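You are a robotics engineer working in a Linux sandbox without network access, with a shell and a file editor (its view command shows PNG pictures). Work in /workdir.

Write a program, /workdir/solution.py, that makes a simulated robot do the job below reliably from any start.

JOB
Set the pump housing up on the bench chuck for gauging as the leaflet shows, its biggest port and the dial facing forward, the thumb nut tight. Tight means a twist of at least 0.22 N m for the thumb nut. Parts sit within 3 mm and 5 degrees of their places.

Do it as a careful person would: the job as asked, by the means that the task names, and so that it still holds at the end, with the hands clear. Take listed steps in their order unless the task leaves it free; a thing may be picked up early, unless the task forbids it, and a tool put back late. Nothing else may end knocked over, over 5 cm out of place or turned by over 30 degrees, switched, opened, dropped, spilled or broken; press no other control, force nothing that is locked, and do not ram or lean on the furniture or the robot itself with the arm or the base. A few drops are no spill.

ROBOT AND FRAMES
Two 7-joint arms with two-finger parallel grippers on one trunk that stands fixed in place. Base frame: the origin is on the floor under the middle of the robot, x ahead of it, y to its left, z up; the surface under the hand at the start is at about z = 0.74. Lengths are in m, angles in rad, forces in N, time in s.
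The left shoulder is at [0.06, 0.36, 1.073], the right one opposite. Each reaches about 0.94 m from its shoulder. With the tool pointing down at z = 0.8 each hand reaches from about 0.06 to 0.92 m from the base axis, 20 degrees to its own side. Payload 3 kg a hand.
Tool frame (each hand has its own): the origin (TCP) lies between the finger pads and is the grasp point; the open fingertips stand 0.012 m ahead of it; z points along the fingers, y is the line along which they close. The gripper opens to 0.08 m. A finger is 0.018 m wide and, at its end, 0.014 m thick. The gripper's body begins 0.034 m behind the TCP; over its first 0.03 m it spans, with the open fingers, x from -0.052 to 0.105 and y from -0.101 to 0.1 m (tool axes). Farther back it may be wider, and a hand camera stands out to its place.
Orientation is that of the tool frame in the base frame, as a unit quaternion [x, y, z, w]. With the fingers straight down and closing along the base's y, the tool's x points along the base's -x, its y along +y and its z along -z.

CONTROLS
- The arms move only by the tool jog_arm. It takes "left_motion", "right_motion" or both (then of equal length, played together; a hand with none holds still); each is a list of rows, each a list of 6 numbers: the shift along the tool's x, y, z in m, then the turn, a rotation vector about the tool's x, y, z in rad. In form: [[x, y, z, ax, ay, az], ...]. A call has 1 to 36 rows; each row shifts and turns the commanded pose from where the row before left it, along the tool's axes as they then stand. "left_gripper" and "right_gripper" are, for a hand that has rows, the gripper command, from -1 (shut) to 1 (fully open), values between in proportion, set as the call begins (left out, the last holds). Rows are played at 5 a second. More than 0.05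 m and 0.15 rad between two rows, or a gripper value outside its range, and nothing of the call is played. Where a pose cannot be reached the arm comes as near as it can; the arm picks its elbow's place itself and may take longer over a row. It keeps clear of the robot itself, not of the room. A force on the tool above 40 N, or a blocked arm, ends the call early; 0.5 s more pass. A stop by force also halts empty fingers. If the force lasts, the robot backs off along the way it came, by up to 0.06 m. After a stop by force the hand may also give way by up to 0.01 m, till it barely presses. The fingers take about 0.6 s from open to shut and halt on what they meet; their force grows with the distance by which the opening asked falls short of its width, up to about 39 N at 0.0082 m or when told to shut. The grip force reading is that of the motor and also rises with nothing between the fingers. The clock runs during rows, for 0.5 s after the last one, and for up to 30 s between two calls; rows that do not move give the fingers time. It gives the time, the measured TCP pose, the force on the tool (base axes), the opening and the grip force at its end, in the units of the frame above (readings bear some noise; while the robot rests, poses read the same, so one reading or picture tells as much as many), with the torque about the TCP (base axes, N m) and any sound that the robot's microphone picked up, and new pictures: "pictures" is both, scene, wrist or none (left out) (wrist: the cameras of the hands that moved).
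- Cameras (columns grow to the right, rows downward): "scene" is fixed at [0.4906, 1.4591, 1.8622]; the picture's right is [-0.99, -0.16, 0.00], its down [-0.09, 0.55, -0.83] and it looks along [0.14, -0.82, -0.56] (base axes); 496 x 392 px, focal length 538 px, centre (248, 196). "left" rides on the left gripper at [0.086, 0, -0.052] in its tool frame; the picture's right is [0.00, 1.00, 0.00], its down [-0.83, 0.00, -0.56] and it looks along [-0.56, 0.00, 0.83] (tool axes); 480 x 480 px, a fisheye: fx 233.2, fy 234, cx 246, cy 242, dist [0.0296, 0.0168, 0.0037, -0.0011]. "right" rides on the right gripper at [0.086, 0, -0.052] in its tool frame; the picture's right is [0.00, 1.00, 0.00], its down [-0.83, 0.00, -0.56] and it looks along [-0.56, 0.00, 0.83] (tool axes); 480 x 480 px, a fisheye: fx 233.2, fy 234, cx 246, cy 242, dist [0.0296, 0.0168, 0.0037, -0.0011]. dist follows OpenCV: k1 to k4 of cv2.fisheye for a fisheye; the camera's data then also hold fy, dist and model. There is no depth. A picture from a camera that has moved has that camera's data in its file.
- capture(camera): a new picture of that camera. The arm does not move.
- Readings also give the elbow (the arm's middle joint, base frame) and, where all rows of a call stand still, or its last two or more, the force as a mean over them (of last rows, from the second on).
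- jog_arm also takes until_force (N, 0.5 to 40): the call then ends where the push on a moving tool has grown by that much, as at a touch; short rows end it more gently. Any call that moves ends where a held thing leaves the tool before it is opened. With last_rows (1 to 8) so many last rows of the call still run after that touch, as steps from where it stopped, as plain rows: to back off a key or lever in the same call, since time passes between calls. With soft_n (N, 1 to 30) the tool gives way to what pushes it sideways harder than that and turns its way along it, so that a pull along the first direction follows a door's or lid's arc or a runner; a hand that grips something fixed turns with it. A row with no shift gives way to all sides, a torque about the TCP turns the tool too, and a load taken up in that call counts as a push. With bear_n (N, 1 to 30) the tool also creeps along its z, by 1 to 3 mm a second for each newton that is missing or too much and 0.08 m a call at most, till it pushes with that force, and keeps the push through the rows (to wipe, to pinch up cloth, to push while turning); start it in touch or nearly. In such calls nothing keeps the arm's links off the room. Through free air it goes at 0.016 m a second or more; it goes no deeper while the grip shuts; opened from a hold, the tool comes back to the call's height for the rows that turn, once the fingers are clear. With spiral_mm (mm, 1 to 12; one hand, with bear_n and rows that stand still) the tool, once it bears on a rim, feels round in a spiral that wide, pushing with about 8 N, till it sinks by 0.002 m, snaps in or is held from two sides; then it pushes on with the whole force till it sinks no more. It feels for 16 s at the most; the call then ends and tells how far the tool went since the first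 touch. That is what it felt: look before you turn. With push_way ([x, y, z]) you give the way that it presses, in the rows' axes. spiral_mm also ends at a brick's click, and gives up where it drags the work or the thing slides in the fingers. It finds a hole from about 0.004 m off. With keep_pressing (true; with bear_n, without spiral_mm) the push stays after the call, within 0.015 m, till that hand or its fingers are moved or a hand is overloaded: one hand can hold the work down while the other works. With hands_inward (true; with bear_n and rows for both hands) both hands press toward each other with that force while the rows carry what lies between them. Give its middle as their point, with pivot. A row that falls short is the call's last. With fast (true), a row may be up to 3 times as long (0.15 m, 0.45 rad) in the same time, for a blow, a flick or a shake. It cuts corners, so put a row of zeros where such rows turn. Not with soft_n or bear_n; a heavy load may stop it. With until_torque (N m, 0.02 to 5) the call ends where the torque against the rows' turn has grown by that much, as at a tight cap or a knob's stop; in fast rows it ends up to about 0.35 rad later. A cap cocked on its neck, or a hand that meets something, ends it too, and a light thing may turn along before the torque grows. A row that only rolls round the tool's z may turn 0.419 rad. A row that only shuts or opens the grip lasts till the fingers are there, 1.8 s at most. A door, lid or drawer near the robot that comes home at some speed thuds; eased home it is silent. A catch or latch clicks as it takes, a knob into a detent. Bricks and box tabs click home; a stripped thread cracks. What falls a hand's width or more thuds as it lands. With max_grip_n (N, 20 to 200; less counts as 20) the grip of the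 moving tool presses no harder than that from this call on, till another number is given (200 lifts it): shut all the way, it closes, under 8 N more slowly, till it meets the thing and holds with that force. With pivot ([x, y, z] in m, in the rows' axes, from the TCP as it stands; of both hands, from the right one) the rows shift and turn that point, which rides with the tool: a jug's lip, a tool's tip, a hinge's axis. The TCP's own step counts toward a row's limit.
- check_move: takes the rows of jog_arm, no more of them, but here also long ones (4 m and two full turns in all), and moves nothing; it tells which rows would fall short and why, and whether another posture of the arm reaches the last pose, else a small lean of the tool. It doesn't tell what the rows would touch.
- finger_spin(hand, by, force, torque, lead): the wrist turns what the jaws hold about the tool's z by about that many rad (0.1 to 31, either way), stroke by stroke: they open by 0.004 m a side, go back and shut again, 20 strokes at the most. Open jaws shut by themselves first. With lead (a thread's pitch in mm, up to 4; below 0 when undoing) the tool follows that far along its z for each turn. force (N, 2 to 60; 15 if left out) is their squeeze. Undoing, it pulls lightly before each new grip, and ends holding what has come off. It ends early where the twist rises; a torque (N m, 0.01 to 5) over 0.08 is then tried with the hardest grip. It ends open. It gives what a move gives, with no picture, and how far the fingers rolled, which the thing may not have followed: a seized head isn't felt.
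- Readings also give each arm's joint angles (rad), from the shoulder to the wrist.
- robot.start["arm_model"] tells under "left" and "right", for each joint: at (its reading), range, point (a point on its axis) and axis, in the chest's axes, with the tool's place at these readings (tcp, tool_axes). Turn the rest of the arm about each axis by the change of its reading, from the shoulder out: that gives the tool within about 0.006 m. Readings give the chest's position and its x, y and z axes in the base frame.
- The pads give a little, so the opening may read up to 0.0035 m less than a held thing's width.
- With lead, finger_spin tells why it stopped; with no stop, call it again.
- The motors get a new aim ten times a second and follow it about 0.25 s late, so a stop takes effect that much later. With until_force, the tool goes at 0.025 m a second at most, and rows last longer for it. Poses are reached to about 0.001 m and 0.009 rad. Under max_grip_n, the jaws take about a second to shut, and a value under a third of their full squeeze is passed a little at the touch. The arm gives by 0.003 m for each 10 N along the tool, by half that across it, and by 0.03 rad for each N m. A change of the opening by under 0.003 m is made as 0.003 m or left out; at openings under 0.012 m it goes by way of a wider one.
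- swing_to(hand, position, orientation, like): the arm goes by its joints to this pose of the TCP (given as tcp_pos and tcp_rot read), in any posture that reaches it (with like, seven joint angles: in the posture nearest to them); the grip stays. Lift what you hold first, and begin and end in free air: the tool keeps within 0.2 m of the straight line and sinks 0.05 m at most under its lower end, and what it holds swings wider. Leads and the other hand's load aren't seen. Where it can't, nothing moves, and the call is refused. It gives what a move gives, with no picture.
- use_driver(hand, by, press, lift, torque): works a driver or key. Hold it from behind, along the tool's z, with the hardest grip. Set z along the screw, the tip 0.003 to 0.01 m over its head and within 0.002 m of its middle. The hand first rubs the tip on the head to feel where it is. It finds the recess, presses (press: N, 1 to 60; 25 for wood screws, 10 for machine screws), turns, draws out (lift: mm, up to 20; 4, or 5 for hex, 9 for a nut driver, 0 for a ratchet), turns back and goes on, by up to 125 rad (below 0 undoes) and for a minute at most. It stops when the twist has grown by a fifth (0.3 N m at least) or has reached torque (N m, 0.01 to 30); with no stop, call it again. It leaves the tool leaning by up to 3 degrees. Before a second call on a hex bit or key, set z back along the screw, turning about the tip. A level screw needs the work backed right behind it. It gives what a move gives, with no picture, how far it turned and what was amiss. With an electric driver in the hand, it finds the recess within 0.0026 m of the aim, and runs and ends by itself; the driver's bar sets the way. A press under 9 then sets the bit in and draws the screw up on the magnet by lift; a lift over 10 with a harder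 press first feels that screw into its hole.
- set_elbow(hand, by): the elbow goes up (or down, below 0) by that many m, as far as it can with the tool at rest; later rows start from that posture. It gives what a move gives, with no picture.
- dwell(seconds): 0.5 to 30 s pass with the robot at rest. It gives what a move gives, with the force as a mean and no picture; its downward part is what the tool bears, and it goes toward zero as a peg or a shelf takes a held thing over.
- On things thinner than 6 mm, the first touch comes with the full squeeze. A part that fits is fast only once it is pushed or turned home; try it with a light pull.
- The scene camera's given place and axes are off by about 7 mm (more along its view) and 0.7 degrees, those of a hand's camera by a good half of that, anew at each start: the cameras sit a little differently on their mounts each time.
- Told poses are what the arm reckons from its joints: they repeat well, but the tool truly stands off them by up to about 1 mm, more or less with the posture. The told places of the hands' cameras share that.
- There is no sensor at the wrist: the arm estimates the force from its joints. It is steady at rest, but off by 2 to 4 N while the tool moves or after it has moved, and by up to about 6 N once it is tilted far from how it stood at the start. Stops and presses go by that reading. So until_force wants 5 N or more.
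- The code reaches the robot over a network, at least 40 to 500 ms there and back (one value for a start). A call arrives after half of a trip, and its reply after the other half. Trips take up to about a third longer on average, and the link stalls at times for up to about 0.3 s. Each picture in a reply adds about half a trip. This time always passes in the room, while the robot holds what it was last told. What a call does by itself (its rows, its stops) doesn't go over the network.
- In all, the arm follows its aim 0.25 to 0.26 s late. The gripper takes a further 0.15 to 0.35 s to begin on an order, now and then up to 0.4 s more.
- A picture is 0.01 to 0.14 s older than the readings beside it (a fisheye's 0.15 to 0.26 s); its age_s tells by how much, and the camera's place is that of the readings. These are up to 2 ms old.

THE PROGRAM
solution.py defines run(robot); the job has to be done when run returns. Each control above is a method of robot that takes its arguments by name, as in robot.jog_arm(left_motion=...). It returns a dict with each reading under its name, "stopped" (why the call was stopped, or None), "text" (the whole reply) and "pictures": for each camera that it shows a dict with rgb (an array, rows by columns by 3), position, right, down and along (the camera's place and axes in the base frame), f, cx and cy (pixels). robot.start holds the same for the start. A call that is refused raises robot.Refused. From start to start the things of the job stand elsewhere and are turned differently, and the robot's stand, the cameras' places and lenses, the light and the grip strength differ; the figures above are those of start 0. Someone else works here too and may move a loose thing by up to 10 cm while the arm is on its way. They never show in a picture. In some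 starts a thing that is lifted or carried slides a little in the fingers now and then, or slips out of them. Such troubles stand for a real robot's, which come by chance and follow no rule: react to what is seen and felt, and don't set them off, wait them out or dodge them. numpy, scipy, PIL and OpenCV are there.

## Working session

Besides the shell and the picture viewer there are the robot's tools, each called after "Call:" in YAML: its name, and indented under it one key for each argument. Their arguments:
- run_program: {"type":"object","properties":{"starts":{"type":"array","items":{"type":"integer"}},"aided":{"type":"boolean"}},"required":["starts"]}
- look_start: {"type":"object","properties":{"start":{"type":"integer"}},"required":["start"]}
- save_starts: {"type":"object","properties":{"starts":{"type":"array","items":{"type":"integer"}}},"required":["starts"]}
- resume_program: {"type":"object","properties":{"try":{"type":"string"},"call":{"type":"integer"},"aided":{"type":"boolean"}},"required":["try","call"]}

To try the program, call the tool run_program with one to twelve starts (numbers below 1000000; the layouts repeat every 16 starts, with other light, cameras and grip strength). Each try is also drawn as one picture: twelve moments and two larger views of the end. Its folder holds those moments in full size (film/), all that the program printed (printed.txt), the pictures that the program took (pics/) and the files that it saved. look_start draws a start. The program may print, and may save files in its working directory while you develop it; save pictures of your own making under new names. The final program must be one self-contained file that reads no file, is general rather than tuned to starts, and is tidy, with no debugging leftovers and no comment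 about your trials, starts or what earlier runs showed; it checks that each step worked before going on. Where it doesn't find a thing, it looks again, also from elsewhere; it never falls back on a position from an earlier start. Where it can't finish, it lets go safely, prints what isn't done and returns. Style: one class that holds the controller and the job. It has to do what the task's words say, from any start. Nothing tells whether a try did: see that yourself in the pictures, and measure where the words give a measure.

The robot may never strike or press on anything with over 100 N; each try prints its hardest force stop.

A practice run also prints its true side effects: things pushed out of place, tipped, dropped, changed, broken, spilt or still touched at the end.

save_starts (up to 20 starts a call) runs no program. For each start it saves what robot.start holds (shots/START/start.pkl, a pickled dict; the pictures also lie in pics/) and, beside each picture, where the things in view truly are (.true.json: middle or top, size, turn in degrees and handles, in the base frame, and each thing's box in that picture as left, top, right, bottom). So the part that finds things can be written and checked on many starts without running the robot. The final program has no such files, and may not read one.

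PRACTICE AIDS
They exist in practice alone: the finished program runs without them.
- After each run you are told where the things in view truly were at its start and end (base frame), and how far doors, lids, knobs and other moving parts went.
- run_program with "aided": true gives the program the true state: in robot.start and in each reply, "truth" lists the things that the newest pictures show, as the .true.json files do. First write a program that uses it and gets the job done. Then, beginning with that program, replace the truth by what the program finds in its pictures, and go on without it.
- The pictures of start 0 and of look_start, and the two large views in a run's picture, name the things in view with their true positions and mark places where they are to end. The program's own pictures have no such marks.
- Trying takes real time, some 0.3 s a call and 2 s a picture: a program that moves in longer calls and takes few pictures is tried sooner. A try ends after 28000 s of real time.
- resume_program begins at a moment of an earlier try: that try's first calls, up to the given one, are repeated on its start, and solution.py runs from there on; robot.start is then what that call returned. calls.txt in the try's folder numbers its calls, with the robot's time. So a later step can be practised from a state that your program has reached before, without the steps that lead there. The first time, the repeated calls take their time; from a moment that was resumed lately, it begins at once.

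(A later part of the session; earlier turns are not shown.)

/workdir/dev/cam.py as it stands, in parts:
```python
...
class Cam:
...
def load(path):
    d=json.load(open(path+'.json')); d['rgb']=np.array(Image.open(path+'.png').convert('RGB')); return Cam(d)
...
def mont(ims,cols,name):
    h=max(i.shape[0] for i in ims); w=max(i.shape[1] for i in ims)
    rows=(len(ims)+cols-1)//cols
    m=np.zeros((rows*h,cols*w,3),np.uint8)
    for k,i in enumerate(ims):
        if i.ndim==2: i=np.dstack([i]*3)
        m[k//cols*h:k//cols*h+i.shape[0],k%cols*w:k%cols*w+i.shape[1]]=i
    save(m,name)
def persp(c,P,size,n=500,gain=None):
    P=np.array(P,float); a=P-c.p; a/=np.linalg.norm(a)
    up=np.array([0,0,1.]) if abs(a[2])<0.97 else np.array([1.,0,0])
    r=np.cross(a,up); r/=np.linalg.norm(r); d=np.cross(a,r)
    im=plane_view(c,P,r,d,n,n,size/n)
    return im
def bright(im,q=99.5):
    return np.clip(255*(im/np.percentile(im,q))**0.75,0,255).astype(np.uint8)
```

```bash
cd /workdir; ls runs/004_start8; head -c 7500 runs/004_start8/printed.txt; cd dev; python3 -c "
from cam import *
from scipy.spatial.transform import Rotation as Rot
np.set_printoptions(suppress=True,precision=4,linewidth=200)
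L=pickle.load(open('../runs/004_start8/log.pkl','rb'))
for i,e in enumerate(L):
    h=e['hand'];d=e['read']
    p=np.array(d[h+'_tcp_pos']);R=Rot.from_quat(d[h+'_tcp_rot']).as_matrix()
    c=Cam(e['pic'])
    print(i,e['tag'],h,(1e3*R.T@(c.p-p)).round(2),np.degrees(Rot.from_matrix(R.T@c.R).as_euler('xyz')).round(2),d[h+'_width'],d[h+'_joint angles'])
"
```

```text
calls.txt
film
film.png
log.pkl
pics
printed.txt
solution.py
[0.4676 0.2182 1.2293]
move left [0.6  0.25 0.86] err mm [-0.3 -0.3 -0.1] deg [0. 0. 0.] F [-1.2, -1.1, 0.0] w 0.08 None t 2.8
[0.5997, 0.2497, 0.86] [0.0, 1.0, 0.0, 0.0]
[0.5987, 0.2497, 0.8601] [0.0, 1.0, 0.0, 0.0]
[0.5987, 0.2497, 0.8601] [0.0, 1.0, 0.0, 0.0]
[0.5987, 0.2497, 0.8601] [0.0, 1.0, 0.0, 0.0]
[0.5979, 0.2493, 0.86] [0.0, 1.0, 0.0, 0.0]
[0.5978, 0.2493, 0.86] [0.0, 1.0, 0.0, 0.0]
[0.5978, 0.2493, 0.86] [0.0, 1.0, 0.0, 0.0]
[0.5978, 0.2493, 0.86] [0.0, 1.0, 0.0, 0.0]
[0.5978, 0.2493, 0.86] [0.0, 1.0, 0.0, 0.0]
t: 27.7
left_tcp_pos: [0.5978, 0.2493, 0.86]
left_tcp_rot: [0.0, 1.0, 0.0, 0.0]
left_ft_force: [-0.3, -0.2, 0.2]
left_mean force: [-0.33, -0.25, 0.19]
left_torque: [0.11, 0.03, 0.02]
left_width: 0.08
left_grip_force: 0.1
left_joint angles: [0.15, 0.339, 0.051, 2.227, -0.031, 0.578, 0.223]
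left_elbow: [0.2402, 0.3278, 1.344]
right_tcp_pos: [0.5462, -0.1666, 1.1763]
right_tcp_rot: [0.0, 1.0, 0.001, 0.0]
right_ft_force: [1.4, -0.7, 0.5]
right_mean force: [1.33, -0.64, 0.4]
right_torque: [0.06, 0.05, 0.06]
right_width: 0.08
right_grip_force: 0.0
right_joint angles: [0.281, -0.126, 0.091, 1.941, 0.012, 1.325, 0.37]
right_elbow: [0.098, -0.341, 1.397]
left joints allow a turn about the tool's z of: [4.538, -2.618]
chest position: [-0.0002, 0.0, 1.073]
chest axes: [[1.0, 0.0, 0.0], [0.0, 1.0, 0.0], [0.0, 0.0, 1.0]]
move left [0.7  0.15 1.  ] err mm [-0.6  0.7  0. ] deg [0.11 0.11 0.  ] F [0.2, -0.1, -0.8] w 0.08 None t 29.4
move left [0.76 0.1  0.95] err mm [-0.5 -0.1 -0.1] deg [0. 0. 0.] F [-0.7, 0.4, -0.1] w 0.08 None t 31.3
move left [0.76 0.06 0.88] err mm [ 0.3 -0.4  0. ] deg [0. 0. 0.] F [0.2, 0.1, 0.5] w 0.08 None t 33.4
move left [0.72 0.05 0.86] err mm [ 0.2 -0.2  0.6] deg [-0.03 -0.06  0.23] F [1.2, 0.6, 0.5] w 0.08 None t 35.6
move left [0.74 0.02 0.86] err mm [-0.1  0.2 -0.3] deg [-0.26 -0.02 -0.18] F [0.5, -0.2, 0.6] w 0.08 None t 38.5
move left [0.75 0.02 0.86] err mm [ 0.  -0.1  0. ] deg [-0.08  0.08 -0.08] F [-0.7, -0.6, 0.0] w 0.08 None t 41.5
move left [0.75 0.02 0.92] err mm [-0.1 -0.2  0. ] deg [ 0.2  -0.16 -0.03] F [0.6, -0.3, -0.6] w 0.08 None t 43.7
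move left [0.74 0.02 0.87] err mm [16.6 -6.4  7.5] deg [-5.87 -2.73 -1.52] F [-0.7, 1.2, 0.4] w 0.08 stopped in row 4 (left hand): the force on the tool passed its limit at 61 N (the readings are from after the stop); the commanded pose is now the measured one t 45.3
move left [0.75 0.03 0.86] err mm [-1.6  2.7  1.2] deg [1.8  0.21 0.31] F [0.8, -0.5, 0.5] w 0.08 None t 48.1
move left [0.73 0.07 0.88] err mm [ 0.5  0.6 -0.5] deg [-0.09 -0.24 -0.02] F [-0.1, -0.8, -1.6] w 0.08 None t 50.9
move left [0.72 0.08 0.9 ] err mm [-0.4  0.  -0.3] deg [ 0.07 -0.03 -0.23] F [0.4, 0.2, 1.1] w 0.08 None t 53.4
move left [0.65 0.2  0.95] err mm [-0.1 -0.1  1.1] deg [-0.    0.16  0.4 ] F [0.9, -0.5, 0.4] w 0.08 None t 56.7
move left [0.667 0.231 0.79 ] err mm [-0.1 -0.1 -0.5] deg [-0.19  0.13 -0.22] F [-0.8, -1.2, 0.3] w 0.08 None t 59.0
move left [0.667 0.231 0.79 ] err mm [-0.4 -0.4  0.7] deg [-0.08 -0.44  0.1 ] F [0.8, -1.0, -0.4] w 0.08 None t 61.3
move left [0.667 0.231 0.79 ] err mm [ 0.9  0.4 -0.5] deg [ 0.27  0.19 -0.39] F [-0.6, 0.1, -0.3] w 0.08 None t 64.5
move left [0.667 0.231 0.79 ] err mm [-0.2  0.  -0.1] deg [-0.1   0.37  0.14] F [-1.1, -0.8, -1.6] w 0.08 None t 67.5
move left [0.667 0.231 0.79 ] err mm [ 0.  -0.2  0.1] deg [-0.03 -0.14 -0.01] F [-0.2, 0.7, 1.0] w 0.08 None t 70.4
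move left [0.667 0.231 0.79 ] err mm [-0.4 -0.8 -0.1] deg [-0.04 -0.16  0.09] F [0.4, 0.3, -0.1] w 0.08 None t 73.3
move left [0.667 0.231 0.79 ] err mm [-0.2  0.4 -0.2] deg [-0.06  0.32  0.1 ] F [0.9, -0.5, 0.4] w 0.08 None t 76.3
move left [0.667 0.231 0.79 ] err mm [ 0.   0.  -0.1] deg [ 0.22 -0.28 -0.23] F [-0.7, 1.5, -1.1] w 0.08 None t 78.6
move left [0.66 0.3  0.92] err mm [-0.3  1.   0. ] deg [-0.06  0.1   0.  ] F [0.0, -1.1, -1.9] w 0.08 None t 81.2
move left [0.776  0.3131 0.8803] err mm [ 0.1 -0.5  0.2] deg [-0.23 -0.04  0.15] F [0.7, -0.1, 0.7] w 0.08 None t 83.8
move left [0.7371 0.32   0.8803] err mm [-0.4  0.  -0.2] deg [ 0.12  0.06 -0.01] F [1.8, 0.5, 0.2] w 0.08 None t 86.5
move left [0.6912 0.3428 0.875 ] err mm [ 0.1 -0.5  0.2] deg [0.08 0.   0.17] F [1.3, 0.3, 0.5] w 0.08 None t 89.3
move left [0.7907 0.37   0.8577] err mm [-0.6  0.5 -0. ] deg [ 0.11 -0.05 -0.02] F [-0.6, -0.3, -0.9] w 0.08 None t 92.6
move left [0.7117 0.3898 0.8803] err mm [0.9 0.  0.4] deg [-0.1   0.13  0.17] F [1.5, 1.0, -0.5] w 0.08 None t 95.4
move left [0.7371 0.42   0.8803] err mm [ 0.3 -0.3 -0.3] deg [ 0.17 -0.29 -0.42] F [-1.3, 0.6, -0.3] w 0.08 None t 98.2
move left [0.776  0.4269 0.8803] err mm [-0.7  0.4  0.3] deg [-0.17  0.15  0.23] F [-1.6, -0.8, -0.6] w 0.08 None t 100.9
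move left [0.7606 0.3392 0.8549] err mm [ 1.  0. -0.] deg [-0.23  0.26  0.09] F [0.6, -0.1, 1.2] w 0.08 None t 103.9
move left [0.7956 0.3949 0.8899] err mm [-0.1 -0.2  0.1] deg [ 0.2  -0.37 -0.21] F [-1.1, 0.4, 0.1] w 0.08 None t 106.8
move left [0.7944 0.3725 0.8933] err mm [-0.5  0.4 -0. ] deg [0.07 0.02 0.16] F [0.3, 0.0, -0.1] w 0.08 None t 109.4
move left [0.6  0.35 1.  ] err mm [ 0.5 -0.1 -0.3] deg [-0.24  0.08  0.16] F [0.0, -0.9, 0.1] w 0.08 None t 112.9
move left [0.5  0.35 1.1 ] err mm [ 0.2  0.2 -0.4] deg [ 0.23 -0.23 -0.23] F [0.4, -0.1, -1.0] w 0.08 None t 116.2
move right [ 0.6  -0.3   0.86] err mm [ 0.  -0.2 -0.1] deg [ 0.11  0.   -0.11] F [0.6, -0.2, -1.0] w 0.08 None t 119.1
move right [ 0.686 -0.3    0.81 ] err mm [ 0.2  0.2 -0.4] deg [ 0.11  0.   -0.11] F [-1.0, -0.7, -0.6] w 0.0798 None t 135.0
move right [ 0.686 -0.3    0.81 ] err mm [0.3 0.6 0.7] deg [-0.06  0.2   0.22] F [-1.1, -1.0, -0.8] w 0.0798 None t 137.5
move right [ 0.686 -0.3    0.81 ] err mm [-0.6  0.3 -0.3] deg [-0.02 -0.44 -0.09] F [-0.4, -0.5, -0.7] w 0.0798 None t 141.1
move right [ 0.686 -0.3    0.81 ] err mm [0.3 0.  0.5] deg [-0.16  0.   -0.16] F [-0.1, -0.7, 0.8] w 0.0798 None t 143.8
move right [ 0.662 -0.198  0.81 ] err mm [-0.1 -0.4 -0.1] deg [0.1  0.06 0.49] F [0.3, -0.5, -0.7] w 0.0798 None t 146.1
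move right [ 0.662 -0.198  0.81 ] err mm [-0.1 -0.1  0.2] deg [ 0.07  0.21 -0.25] F [0.6, 0.2, -0.7] w 0.0798 None t 148.5
move right [ 0.662 -0.198  0.81 ] err mm [ 0.3  0.  -0.3] deg [ 0.07 -0.09 -0.1 ] F [1.0, 0.8, -0.6] w 0.0798 None t 151.6
move right [ 0.662 -0.198  0.81 ] err mm [-0.7  0.1 -0.7] deg [0.06 0.05 0.29] F [0.2, -0.5, -0.5] w 0.0798 None t 154.6
move right [ 0.6  -0.2   0.86] err mm [0.4 0.7 0.2] deg [-0.34 -0.11  0.  ] F [0.8, 0.2, -1.9] w 0.0798 None t 156.7
move right [ 0.6  -0.07  0.84] err mm [-0.1  0.1  0. ] deg [-0.04  0.04 -0.36] F [0.2, -0.8, 0.0] w 0.0798 None t 158.7
move right [ 0.6  -0.07  0.84] err mm [-0.3 -0.1  1. ] deg [0.15 0.15 0.21] F [1.1, -0.1, -1.5] w 0.0798 None t 161.7
move right [ 0.6  -0.07  0.84] err mm [ 0.3 -0.3 -0.8] deg [-0.18 -0.37  0.  ] F [0.2, 0.5, -2.5] w 0.0798 None t 165.0
move right [ 0.7  -0.25  0.92] err mm [ 0.6  0.5 -1. ] deg [0.11 0.03 0.02] F [0.2, -0.6, -0.8] w 0.0798 None t 168.0
move right [ 0.77  -0.275  0.86 ] err mm [-0.6  0.3  0.2] deg [0.1  0.34 0.01] F [-0.3, 0.7, -1.4] w 0.0798 None t 170.6
move right [ 0.8  -0.25  0.89] err mm [ 0.5 -0.7 -0.6] deg [ 0.26 -0.15  0.06] F [-1.0, 0.5, -0.6] w 0.0798 None t 172.6
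move right [ 0.79  -0.28   0.885] err mm [-0.4 -0.4  0.2] deg [-0.15  0.   -0.1 ] F [0.2, 1.0, -1.6] w 0.0798 None t 175.6
move right [ 0.8  -0.27  0.89] err mm [-0.3  0.3  0.1] deg [-0.11 -0.1  -0.24] F [-1.9, -0.9, -0.6] w 0.0798 None t 178.5
move right [ 0.78  0 fing left [ 86.3  -0.1 -50.7] [-34.16   0.16  90.09] 0.08 [0.15, 0.342, 0.051, 2.22, -0.031, 0.579, 0.222]
1 fing left [ 86.3  -0.1 -50.7] [-34.17   0.16  90.09] 0.0601 [0.15, 0.342, 0.051, 2.22, -0.031, 0.579, 0.222]
2 fing left [ 86.3  -0.1 -50.7] [-34.16   0.16  90.09] 0.0399 [0.15, 0.342, 0.051, 2.22, -0.031, 0.579, 0.222]
3 fing left [ 86.3  -0.1 -50.7] [-34.16   0.16  90.09] 0.0199 [0.15, 0.342, 0.051, 2.22, -0.031, 0.579, 0.222]
4 fing left [ 86.3  -0.1 -50.7] [-34.16   0.16  90.09] 0.0 [0.15, 0.342, 0.051, 2.22, -0.031, 0.579, 0.222]
5 chuck left [ 86.3  -0.1 -50.9] [-34.17   0.16  90.06] 0.08 [0.298, 0.754, 0.084, 1.262, -0.063, 1.127, 0.386]
6 chuck left [ 86.4  -0.2 -50.7] [-34.16   0.16  90.07] 0.08 [0.351, 0.904, 0.082, 1.182, -0.075, 1.058, 0.438]
7 chuck left [ 86.57  -0.23 -50.43] [-34.24   0.11  90.18] 0.08 [0.461, 0.712, -0.012, 1.656, -0.206, 0.545, 0.618]
8 chuck left [ 86.17   0.08 -50.99] [-34.06   0.13  90.11] 0.08 [0.307, 0.937, 0.236, 1.199, -0.218, 1.026, -0.229]
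9 chuck left [ 86.23   0.21 -50.62] [-34.03  -0.09  90.11] 0.08 [0.239, 1.002, 0.354, 1.112, -0.335, 1.084, -0.976]
10 chuck left [ 85.6    0.28 -50.76] [-34.08  -0.02  90.1 ] 0.08 [0.48, 1.204, 0.194, 0.531, -0.478, 1.609, -0.976]
11 chuck left [ 85.73  -1.52 -50.85] [-32.89  -0.44  90.04] 0.08 [0.457, 1.171, 0.197, 0.709, -0.499, 1.426, -0.927]
12 chuck left [ 86.22   0.19 -50.65] [-34.13  -0.14  90.  ] 0.08 [0.183, 0.997, 0.428, 1.138, -0.431, 1.108, -1.628]
13 chuck left [ 86.51   0.08 -50.67] [-34.28  -0.19  89.98] 0.08 [-0.009, 0.873, 0.571, 1.389, -0.506, 1.023, -2.306]
14 chuck left [ 85.96   0.07 -50.79] [-34.3   -0.2   90.16] 0.08 [0.082, 0.63, 0.375, 1.758, -0.885, 0.567, -1.911]
15 jaw left [ 86.2   -0.47 -50.89] [-34.05   0.04  89.89] 0.08 [-0.017, 0.663, 0.227, 1.922, -0.246, 0.586, -0.84]
16 jaw left [ 85.61  -0.05 -50.7 ] [-34.06  -0.05  89.99] 0.08 [0.246, 0.759, 0.054, 1.672, -0.445, 1.03, -0.616]
17 jaw left [ 86.32  -0.16 -50.4 ] [-34.11   0.15  90.02] 0.08 [0.14, 0.651, 0.07, 1.92, -0.084, 0.578, -0.091]
18 jaw left [ 85.62  -0.33 -50.81] [-34.24   0.28  89.93] 0.08 [0.117, 0.824, 0.042, 1.541, 0.197, 1.175, 0.408]
19 jaw left [ 86.88  -0.35 -50.67] [-34.22   0.22  90.02] 0.08 [0.693, 0.688, -0.461, 2.147, -0.138, 0.028, 0.88]
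20 jaw left [ 86.14  -0.02 -50.45] [-34.36   0.09  90.03] 0.08 [0.459, 0.665, -0.248, 1.922, 0.279, 0.585, 1.166]
21 jaw left [ 86.48  -0.1  -50.79] [-34.42  -0.06  90.07] 0.08 [0.6, 0.7, -0.396, 1.906, 0.442, 0.627, 1.862]
22 jaw left [ 86.22  -0.1  -50.72] [-34.35   0.05  90.12] 0.08 [0.195, 0.627, 0.0, 1.995, 0.953, 0.452, 1.271]
23 housing left [ 86.68  -0.52 -50.97] [-34.37   0.05  90.01] 0.08 [0.485, 0.876, -0.478, 1.342, 0.012, 1.105, 1.885]
24 housing left [ 86.76  -0.4  -50.71] [-34.31   0.07  90.03] 0.08 [0.492, 0.618, -0.422, 1.826, -0.192, 0.614, 1.356]
25 housing left [ 86.72  -0.14 -50.83] [-34.23   0.14  90.15] 0.08 [0.419, 0.48, -0.438, 2.196, -0.511, 0.024, 0.932]
26 housing left [ 85.57  -0.07 -50.92] [-34.1    0.18  90.05] 0.08 [-0.072, 1.166, 0.141, 0.724, -0.129, 1.585, 0.024]
27 housing left [ 86.56   0.17 -50.64] [-34.11   0.05  90.11] 0.08 [-0.457, 0.511, 0.398, 2.07, -0.068, 0.264, -0.421]
28 housing left [ 86.9    0.03 -50.61] [-34.08  -0.02  89.97] 0.08 [-0.761, 0.719, 0.686, 1.812, -0.126, 0.623, -1.19]
29 housing left [ 87.16   0.45 -50.77] [-34.12  -0.11  90.08] 0.08 [-0.677, 0.984, 0.74, 1.312, -0.265, 1.147, -1.78]
30 housing left [ 85.61   0.34 -50.72] [-33.98   0.01  90.05] 0.08 [-0.204, 0.784, 0.398, 1.546, -0.86, 1.014, -1.127]
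31 housing left [ 86.73   0.21 -50.79] [-34.24  -0.12  90.01] 0.08 [-0.49, 1.023, 0.703, 1.136, -0.499, 1.299, -2.299]
32 housing left [ 86.5    0.44 -50.74] [-34.25  -0.17  90.14] 0.08 [-0.503, 0.983, 0.754, 1.243, -0.642, 1.234, -2.782]
33 fing right [ 87.1   -0.17 -52.2 ] [-34.17   0.21  90.  ] 0.08 [0.133, 0.325, -0.021, 2.248, 0.014, 0.569, 0.101]
34 fing right [ 87.1   -0.17 -52.2 ] [-34.17   0.21  90.  ] 0.0601 [0.133, 0.325, -0.021, 2.248, 0.014, 0.569, 0.101]
35 fing right [ 87.1   -0.17 -52.2 ] [-34.17   0.21  90.  ] 0.0399 [0.133, 0.325, -0.021, 2.248, 0.014, 0.569, 0.101]
36 fing right [ 87.1   -0.17 -52.2 ] [-34.17   0.21  90.  ] 0.0199 [0.133, 0.325, -0.021, 2.248, 0.014, 0.569, 0.101]
37 fing right [ 87.1   -0.07 -52.2 ] [-34.17   0.21  90.  ] 0.0 [0.133, 0.325, -0.021, 2.248, 0.014, 0.569, 0.101]
38 nut right [ 87.1   -0.17 -52.1 ] [-34.17   0.1   90.  ] 0.0798 [0.113, 0.621, -0.017, 1.902, 0.019, 0.618, 0.084]
39 nut right [ 86.89  -0.11 -52.52] [-34.16   0.1   90.19] 0.0798 [0.227, 0.616, -0.127, 2.203, -0.017, -0.188, 0.159]
40 nut right [ 86.72   0.42 -51.76] [-34.3    0.14  90.03] 0.0798 [0.105, 0.733, 0.054, 1.653, -0.311, 1.038, -0.522]
41 nut right [ 86.35   0.76 -51.76] [-34.32   0.03  90.03] 0.0798 [-0.182, 0.646, 0.286, 1.894, -0.293, 0.642, -1.283]
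42 arm right [ 87.     0.72 -51.99] [-34.35   0.11  90.02] 0.0798 [0.052, 0.621, 0.213, 1.922, -0.211, 0.62, -0.675]
43 arm right [ 86.83   0.62 -51.7 ] [-34.34   0.13  90.04] 0.0798 [0.271, 0.764, 0.08, 1.597, -0.37, 1.152, -0.508]
44 arm right [ 87.16   0.08 -51.89] [-34.19   0.09  90.04] 0.0798 [0.213, 0.674, 0.052, 1.766, -0.024, 0.874, 0.101]
45 arm right [ 86.81  -0.42 -52.34] [-34.04   0.14  90.04] 0.0798 [0.564, 0.599, -0.283, 2.059, -0.105, 0.328, 0.939]
46 disc right [ 86.82  -0.24 -51.88] [-34.14   0.13  90.11] 0.0798 [0.876, 0.518, -0.401, 2.208, -0.401, 0.086, 0.958]
47 disc right [ 86.93  -0.36 -51.4 ] [-34.24   0.17  89.91] 0.0798 [0.342, 0.667, 0.127, 1.679, 0.082, 1.117, 0.401]
48 disc right [ 87.01   0.19 -51.74] [-34.32   0.13  90.05] 0.0798 [0.255, 0.539, 0.243, 1.976, -0.216, 0.646, -0.41]
49 dial right [ 86.85   0.01 -52.09] [-34.29   0.15  90.06] 0.0798 [-0.072, 0.686, 0.197, 1.721, 0.026, 0.525, -0.564]
50 dial right [ 86.84   0.35 -52.11] [-34.35   0.09  90.09] 0.0798 [0.012, 0.75, 0.152, 1.485, -0.024, 0.752, -0.478]
51 dial right [ 86.58   0.68 -51.88] [-34.41   0.05  90.07] 0.0798 [-0.185, 0.792, 0.34, 1.438, -0.093, 0.902, -1.283]
52 dial right [ 86.35   0.32 -52.04] [-34.29   0.    89.99] 0.0798 [-0.199, 0.941, 0.454, 1.168, -0.23, 1.183, -1.984]
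53 dial right [ 87.13  -0.11 -52.26] [-34.07   0.21  90.09] 0.0798 [0.291, 0.668, -0.147, 1.677, -0.009, 0.557, 0.367]
54 post right [ 86.89   0.08 -52.05] [-34.23   0.18  90.12] 0.0798 [0.426, 0.571, -0.033, 1.429, -0.061, 0.981, 0.426]
55 post right [ 86.78   0.49 -51.87] [-34.36   0.06  90.03] 0.0798 [0.318, 0.763, 0.12, 1.068, -0.084, 1.316, -0.36]
56 post right [ 86.55   0.66 -51.76] [-34.42   0.09  90.02] 0.0798 [0.26, 0.75, 0.244, 1.105, -0.173, 1.307, -1.082]
57 post right [ 86.58   0.65 -52.12] [-34.42  -0.02  90.07] 0.0798 [0.435, 0.956, 0.145, 0.719, -0.342, 1.6, -1.038]
58 post right [ 86.23   0.36 -51.77] [-34.33  -0.12  90.09] 0.0798 [0.178, 0.712, 0.363, 1.196, -0.251, 1.269, -1.822]
59 post right [ 86.86   0.56 -52.26] [-34.31   0.1   90.  ] 0.0798 [0.133, 0.538, 0.265, 1.545, 0.12, 0.813, -0.773]
60 post right [ 86.38  -0.74 -51.67] [-34.03  -0.02  90.03] 0.0798 [0.522, 0.681, -0.164, 1.161, 0.106, 1.306, 1.408]
```

```bash
cd /workdir/dev; cat >> cam.py <<'EOF'
def logs(run):
    d=glob.glob(f'/workdir/runs/{run:03d}_*')[0]
    return pickle.load(open(d+'/log.pkl','rb'))
EOF
python3 -c "
from cam import *
L=logs(4); C=[Cam(e['pic']) for e in L]
mont([cv2.resize(bright(c.rgb)[260:440,40:440],None,fx=2.4,fy=2.4,interpolation=cv2.INTER_CUBIC) for c in [C[0],C[33],C[2],C[35],C[3],C[36],C[4],C[37]]],2,'a')
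mont([bright(persp(c,[0.667,0.231,0.754],0.07,480)) for c in C[15:23]],4,'b')
mont([bright(persp(c,[0.766,0.37,0.785],0.15,400)) for c in C[23:33]],5,'c')
"
```

```text
(no output)
```

View /workdir/pics/a.png

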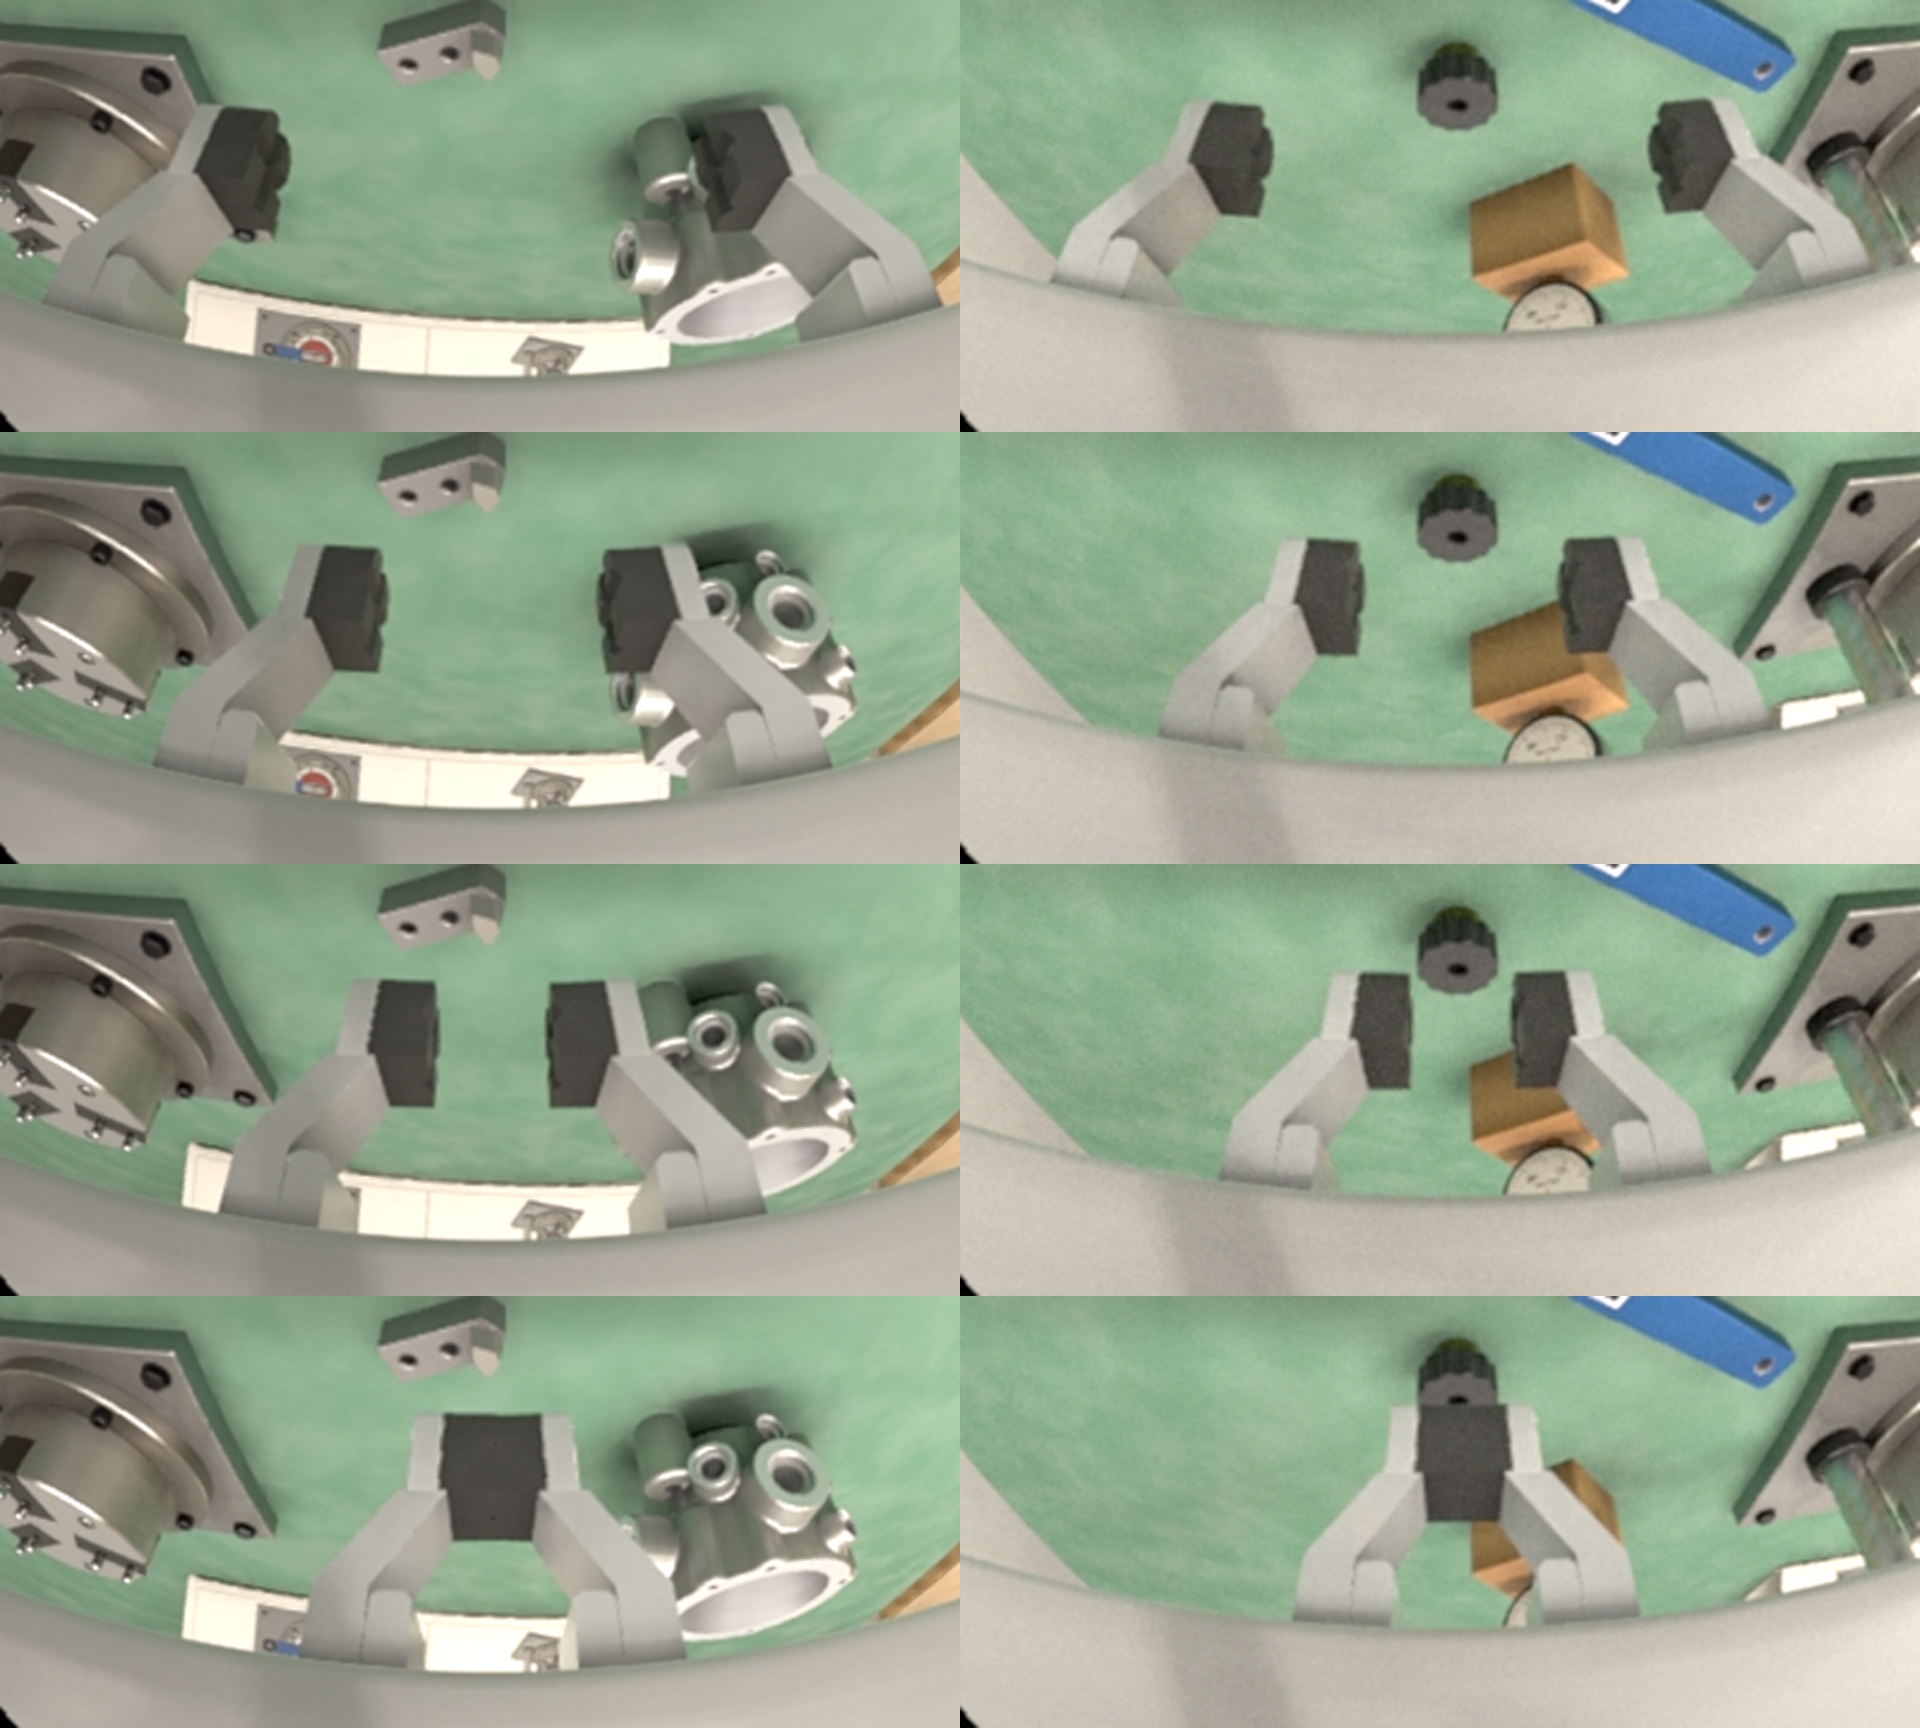

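View /workdir/pics/b.png

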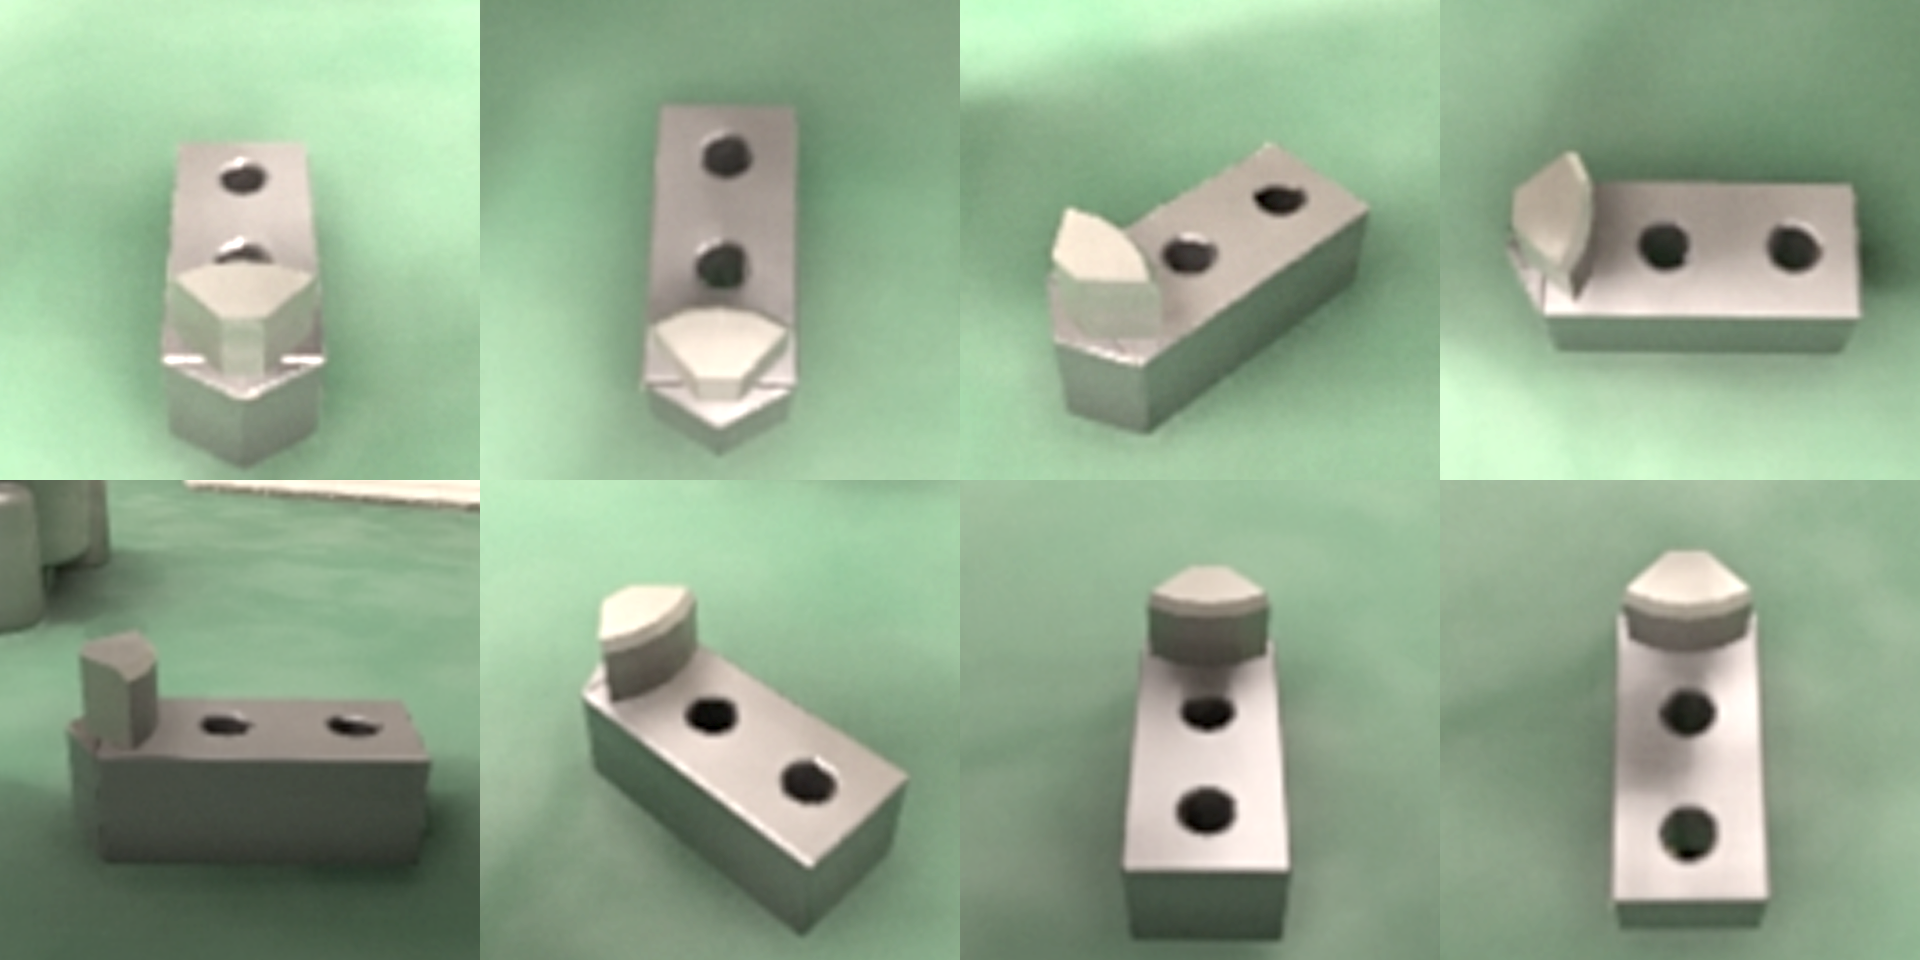

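View /workdir/pics/c.png

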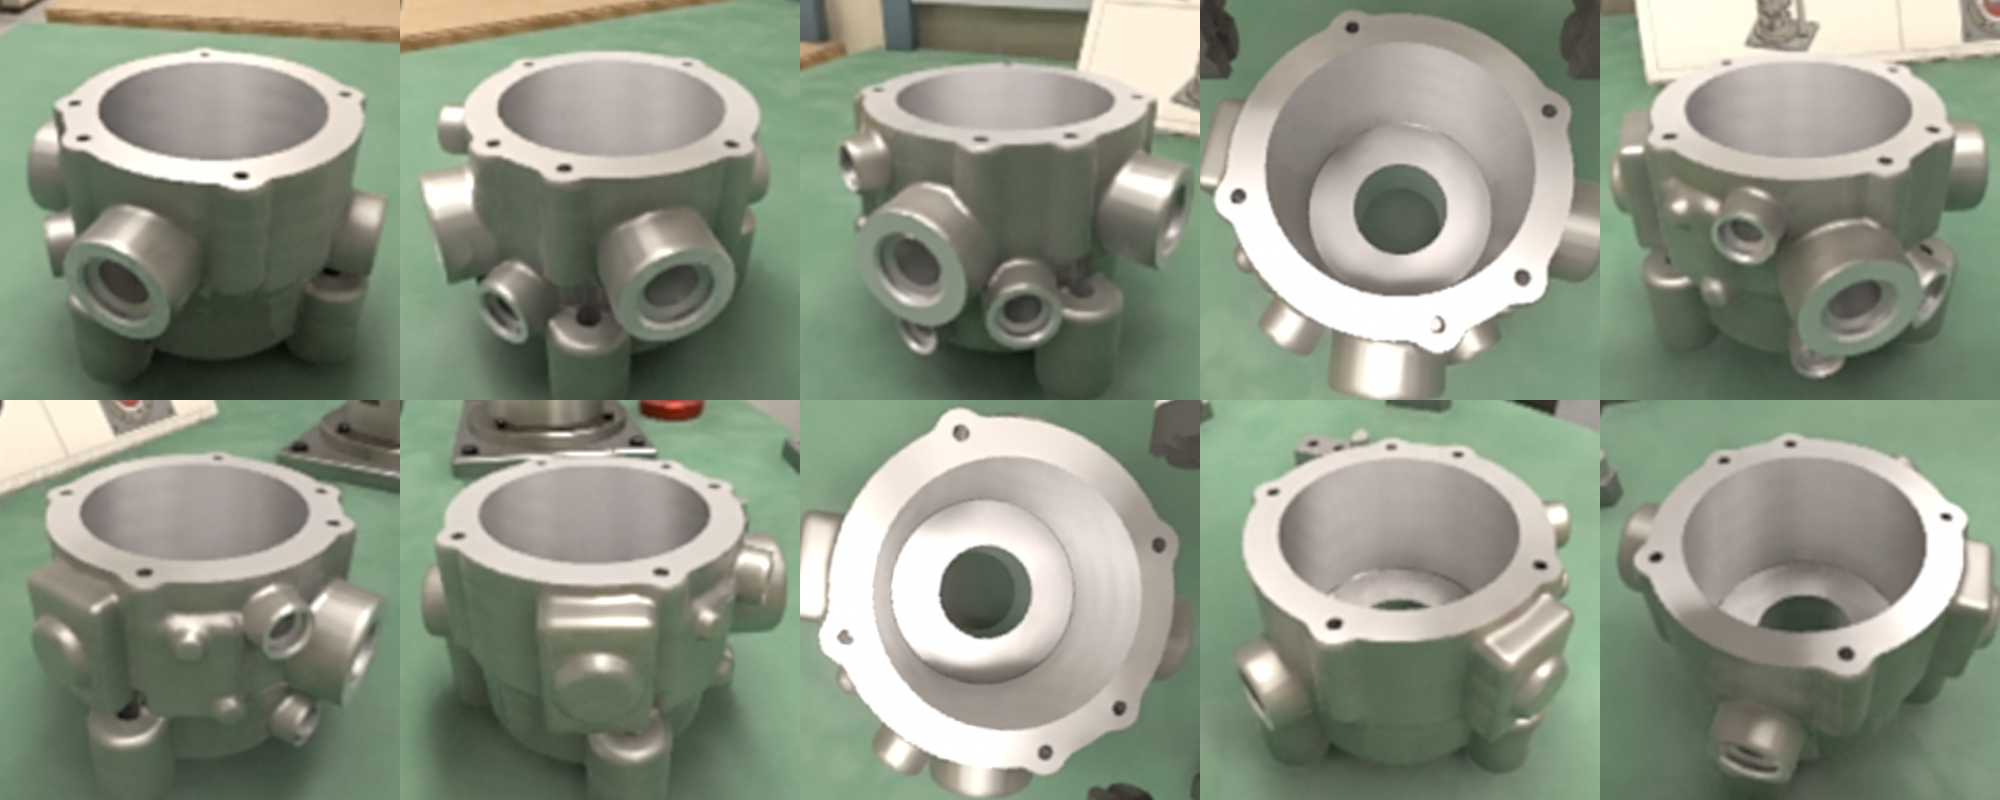

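```bash
cd /workdir/dev; python3 -c "
from cam import *
L=logs(4); C=[Cam(e['pic']) for e in L]
mont([bright(persp(c,[0.686,-0.30,0.754],0.06,480)) for c in C[38:42]]+[bright(persp(c,[0.662,-0.198,0.75],0.15,480)) for c in C[42:46]]+[bright(persp(c,[0.617,-0.054,0.77],0.12,480)) for c in C[46:49]]+[bright(persp(c,[0.81,-0.248,0.81],0.13,480)) for c in C[49:54]],4,'a')
mont([bright(persp(c,[0.753,-0.085,0.975],0.07,480)) for c in C[54:61]],4,'b')
"
```

```text
(no output)
```

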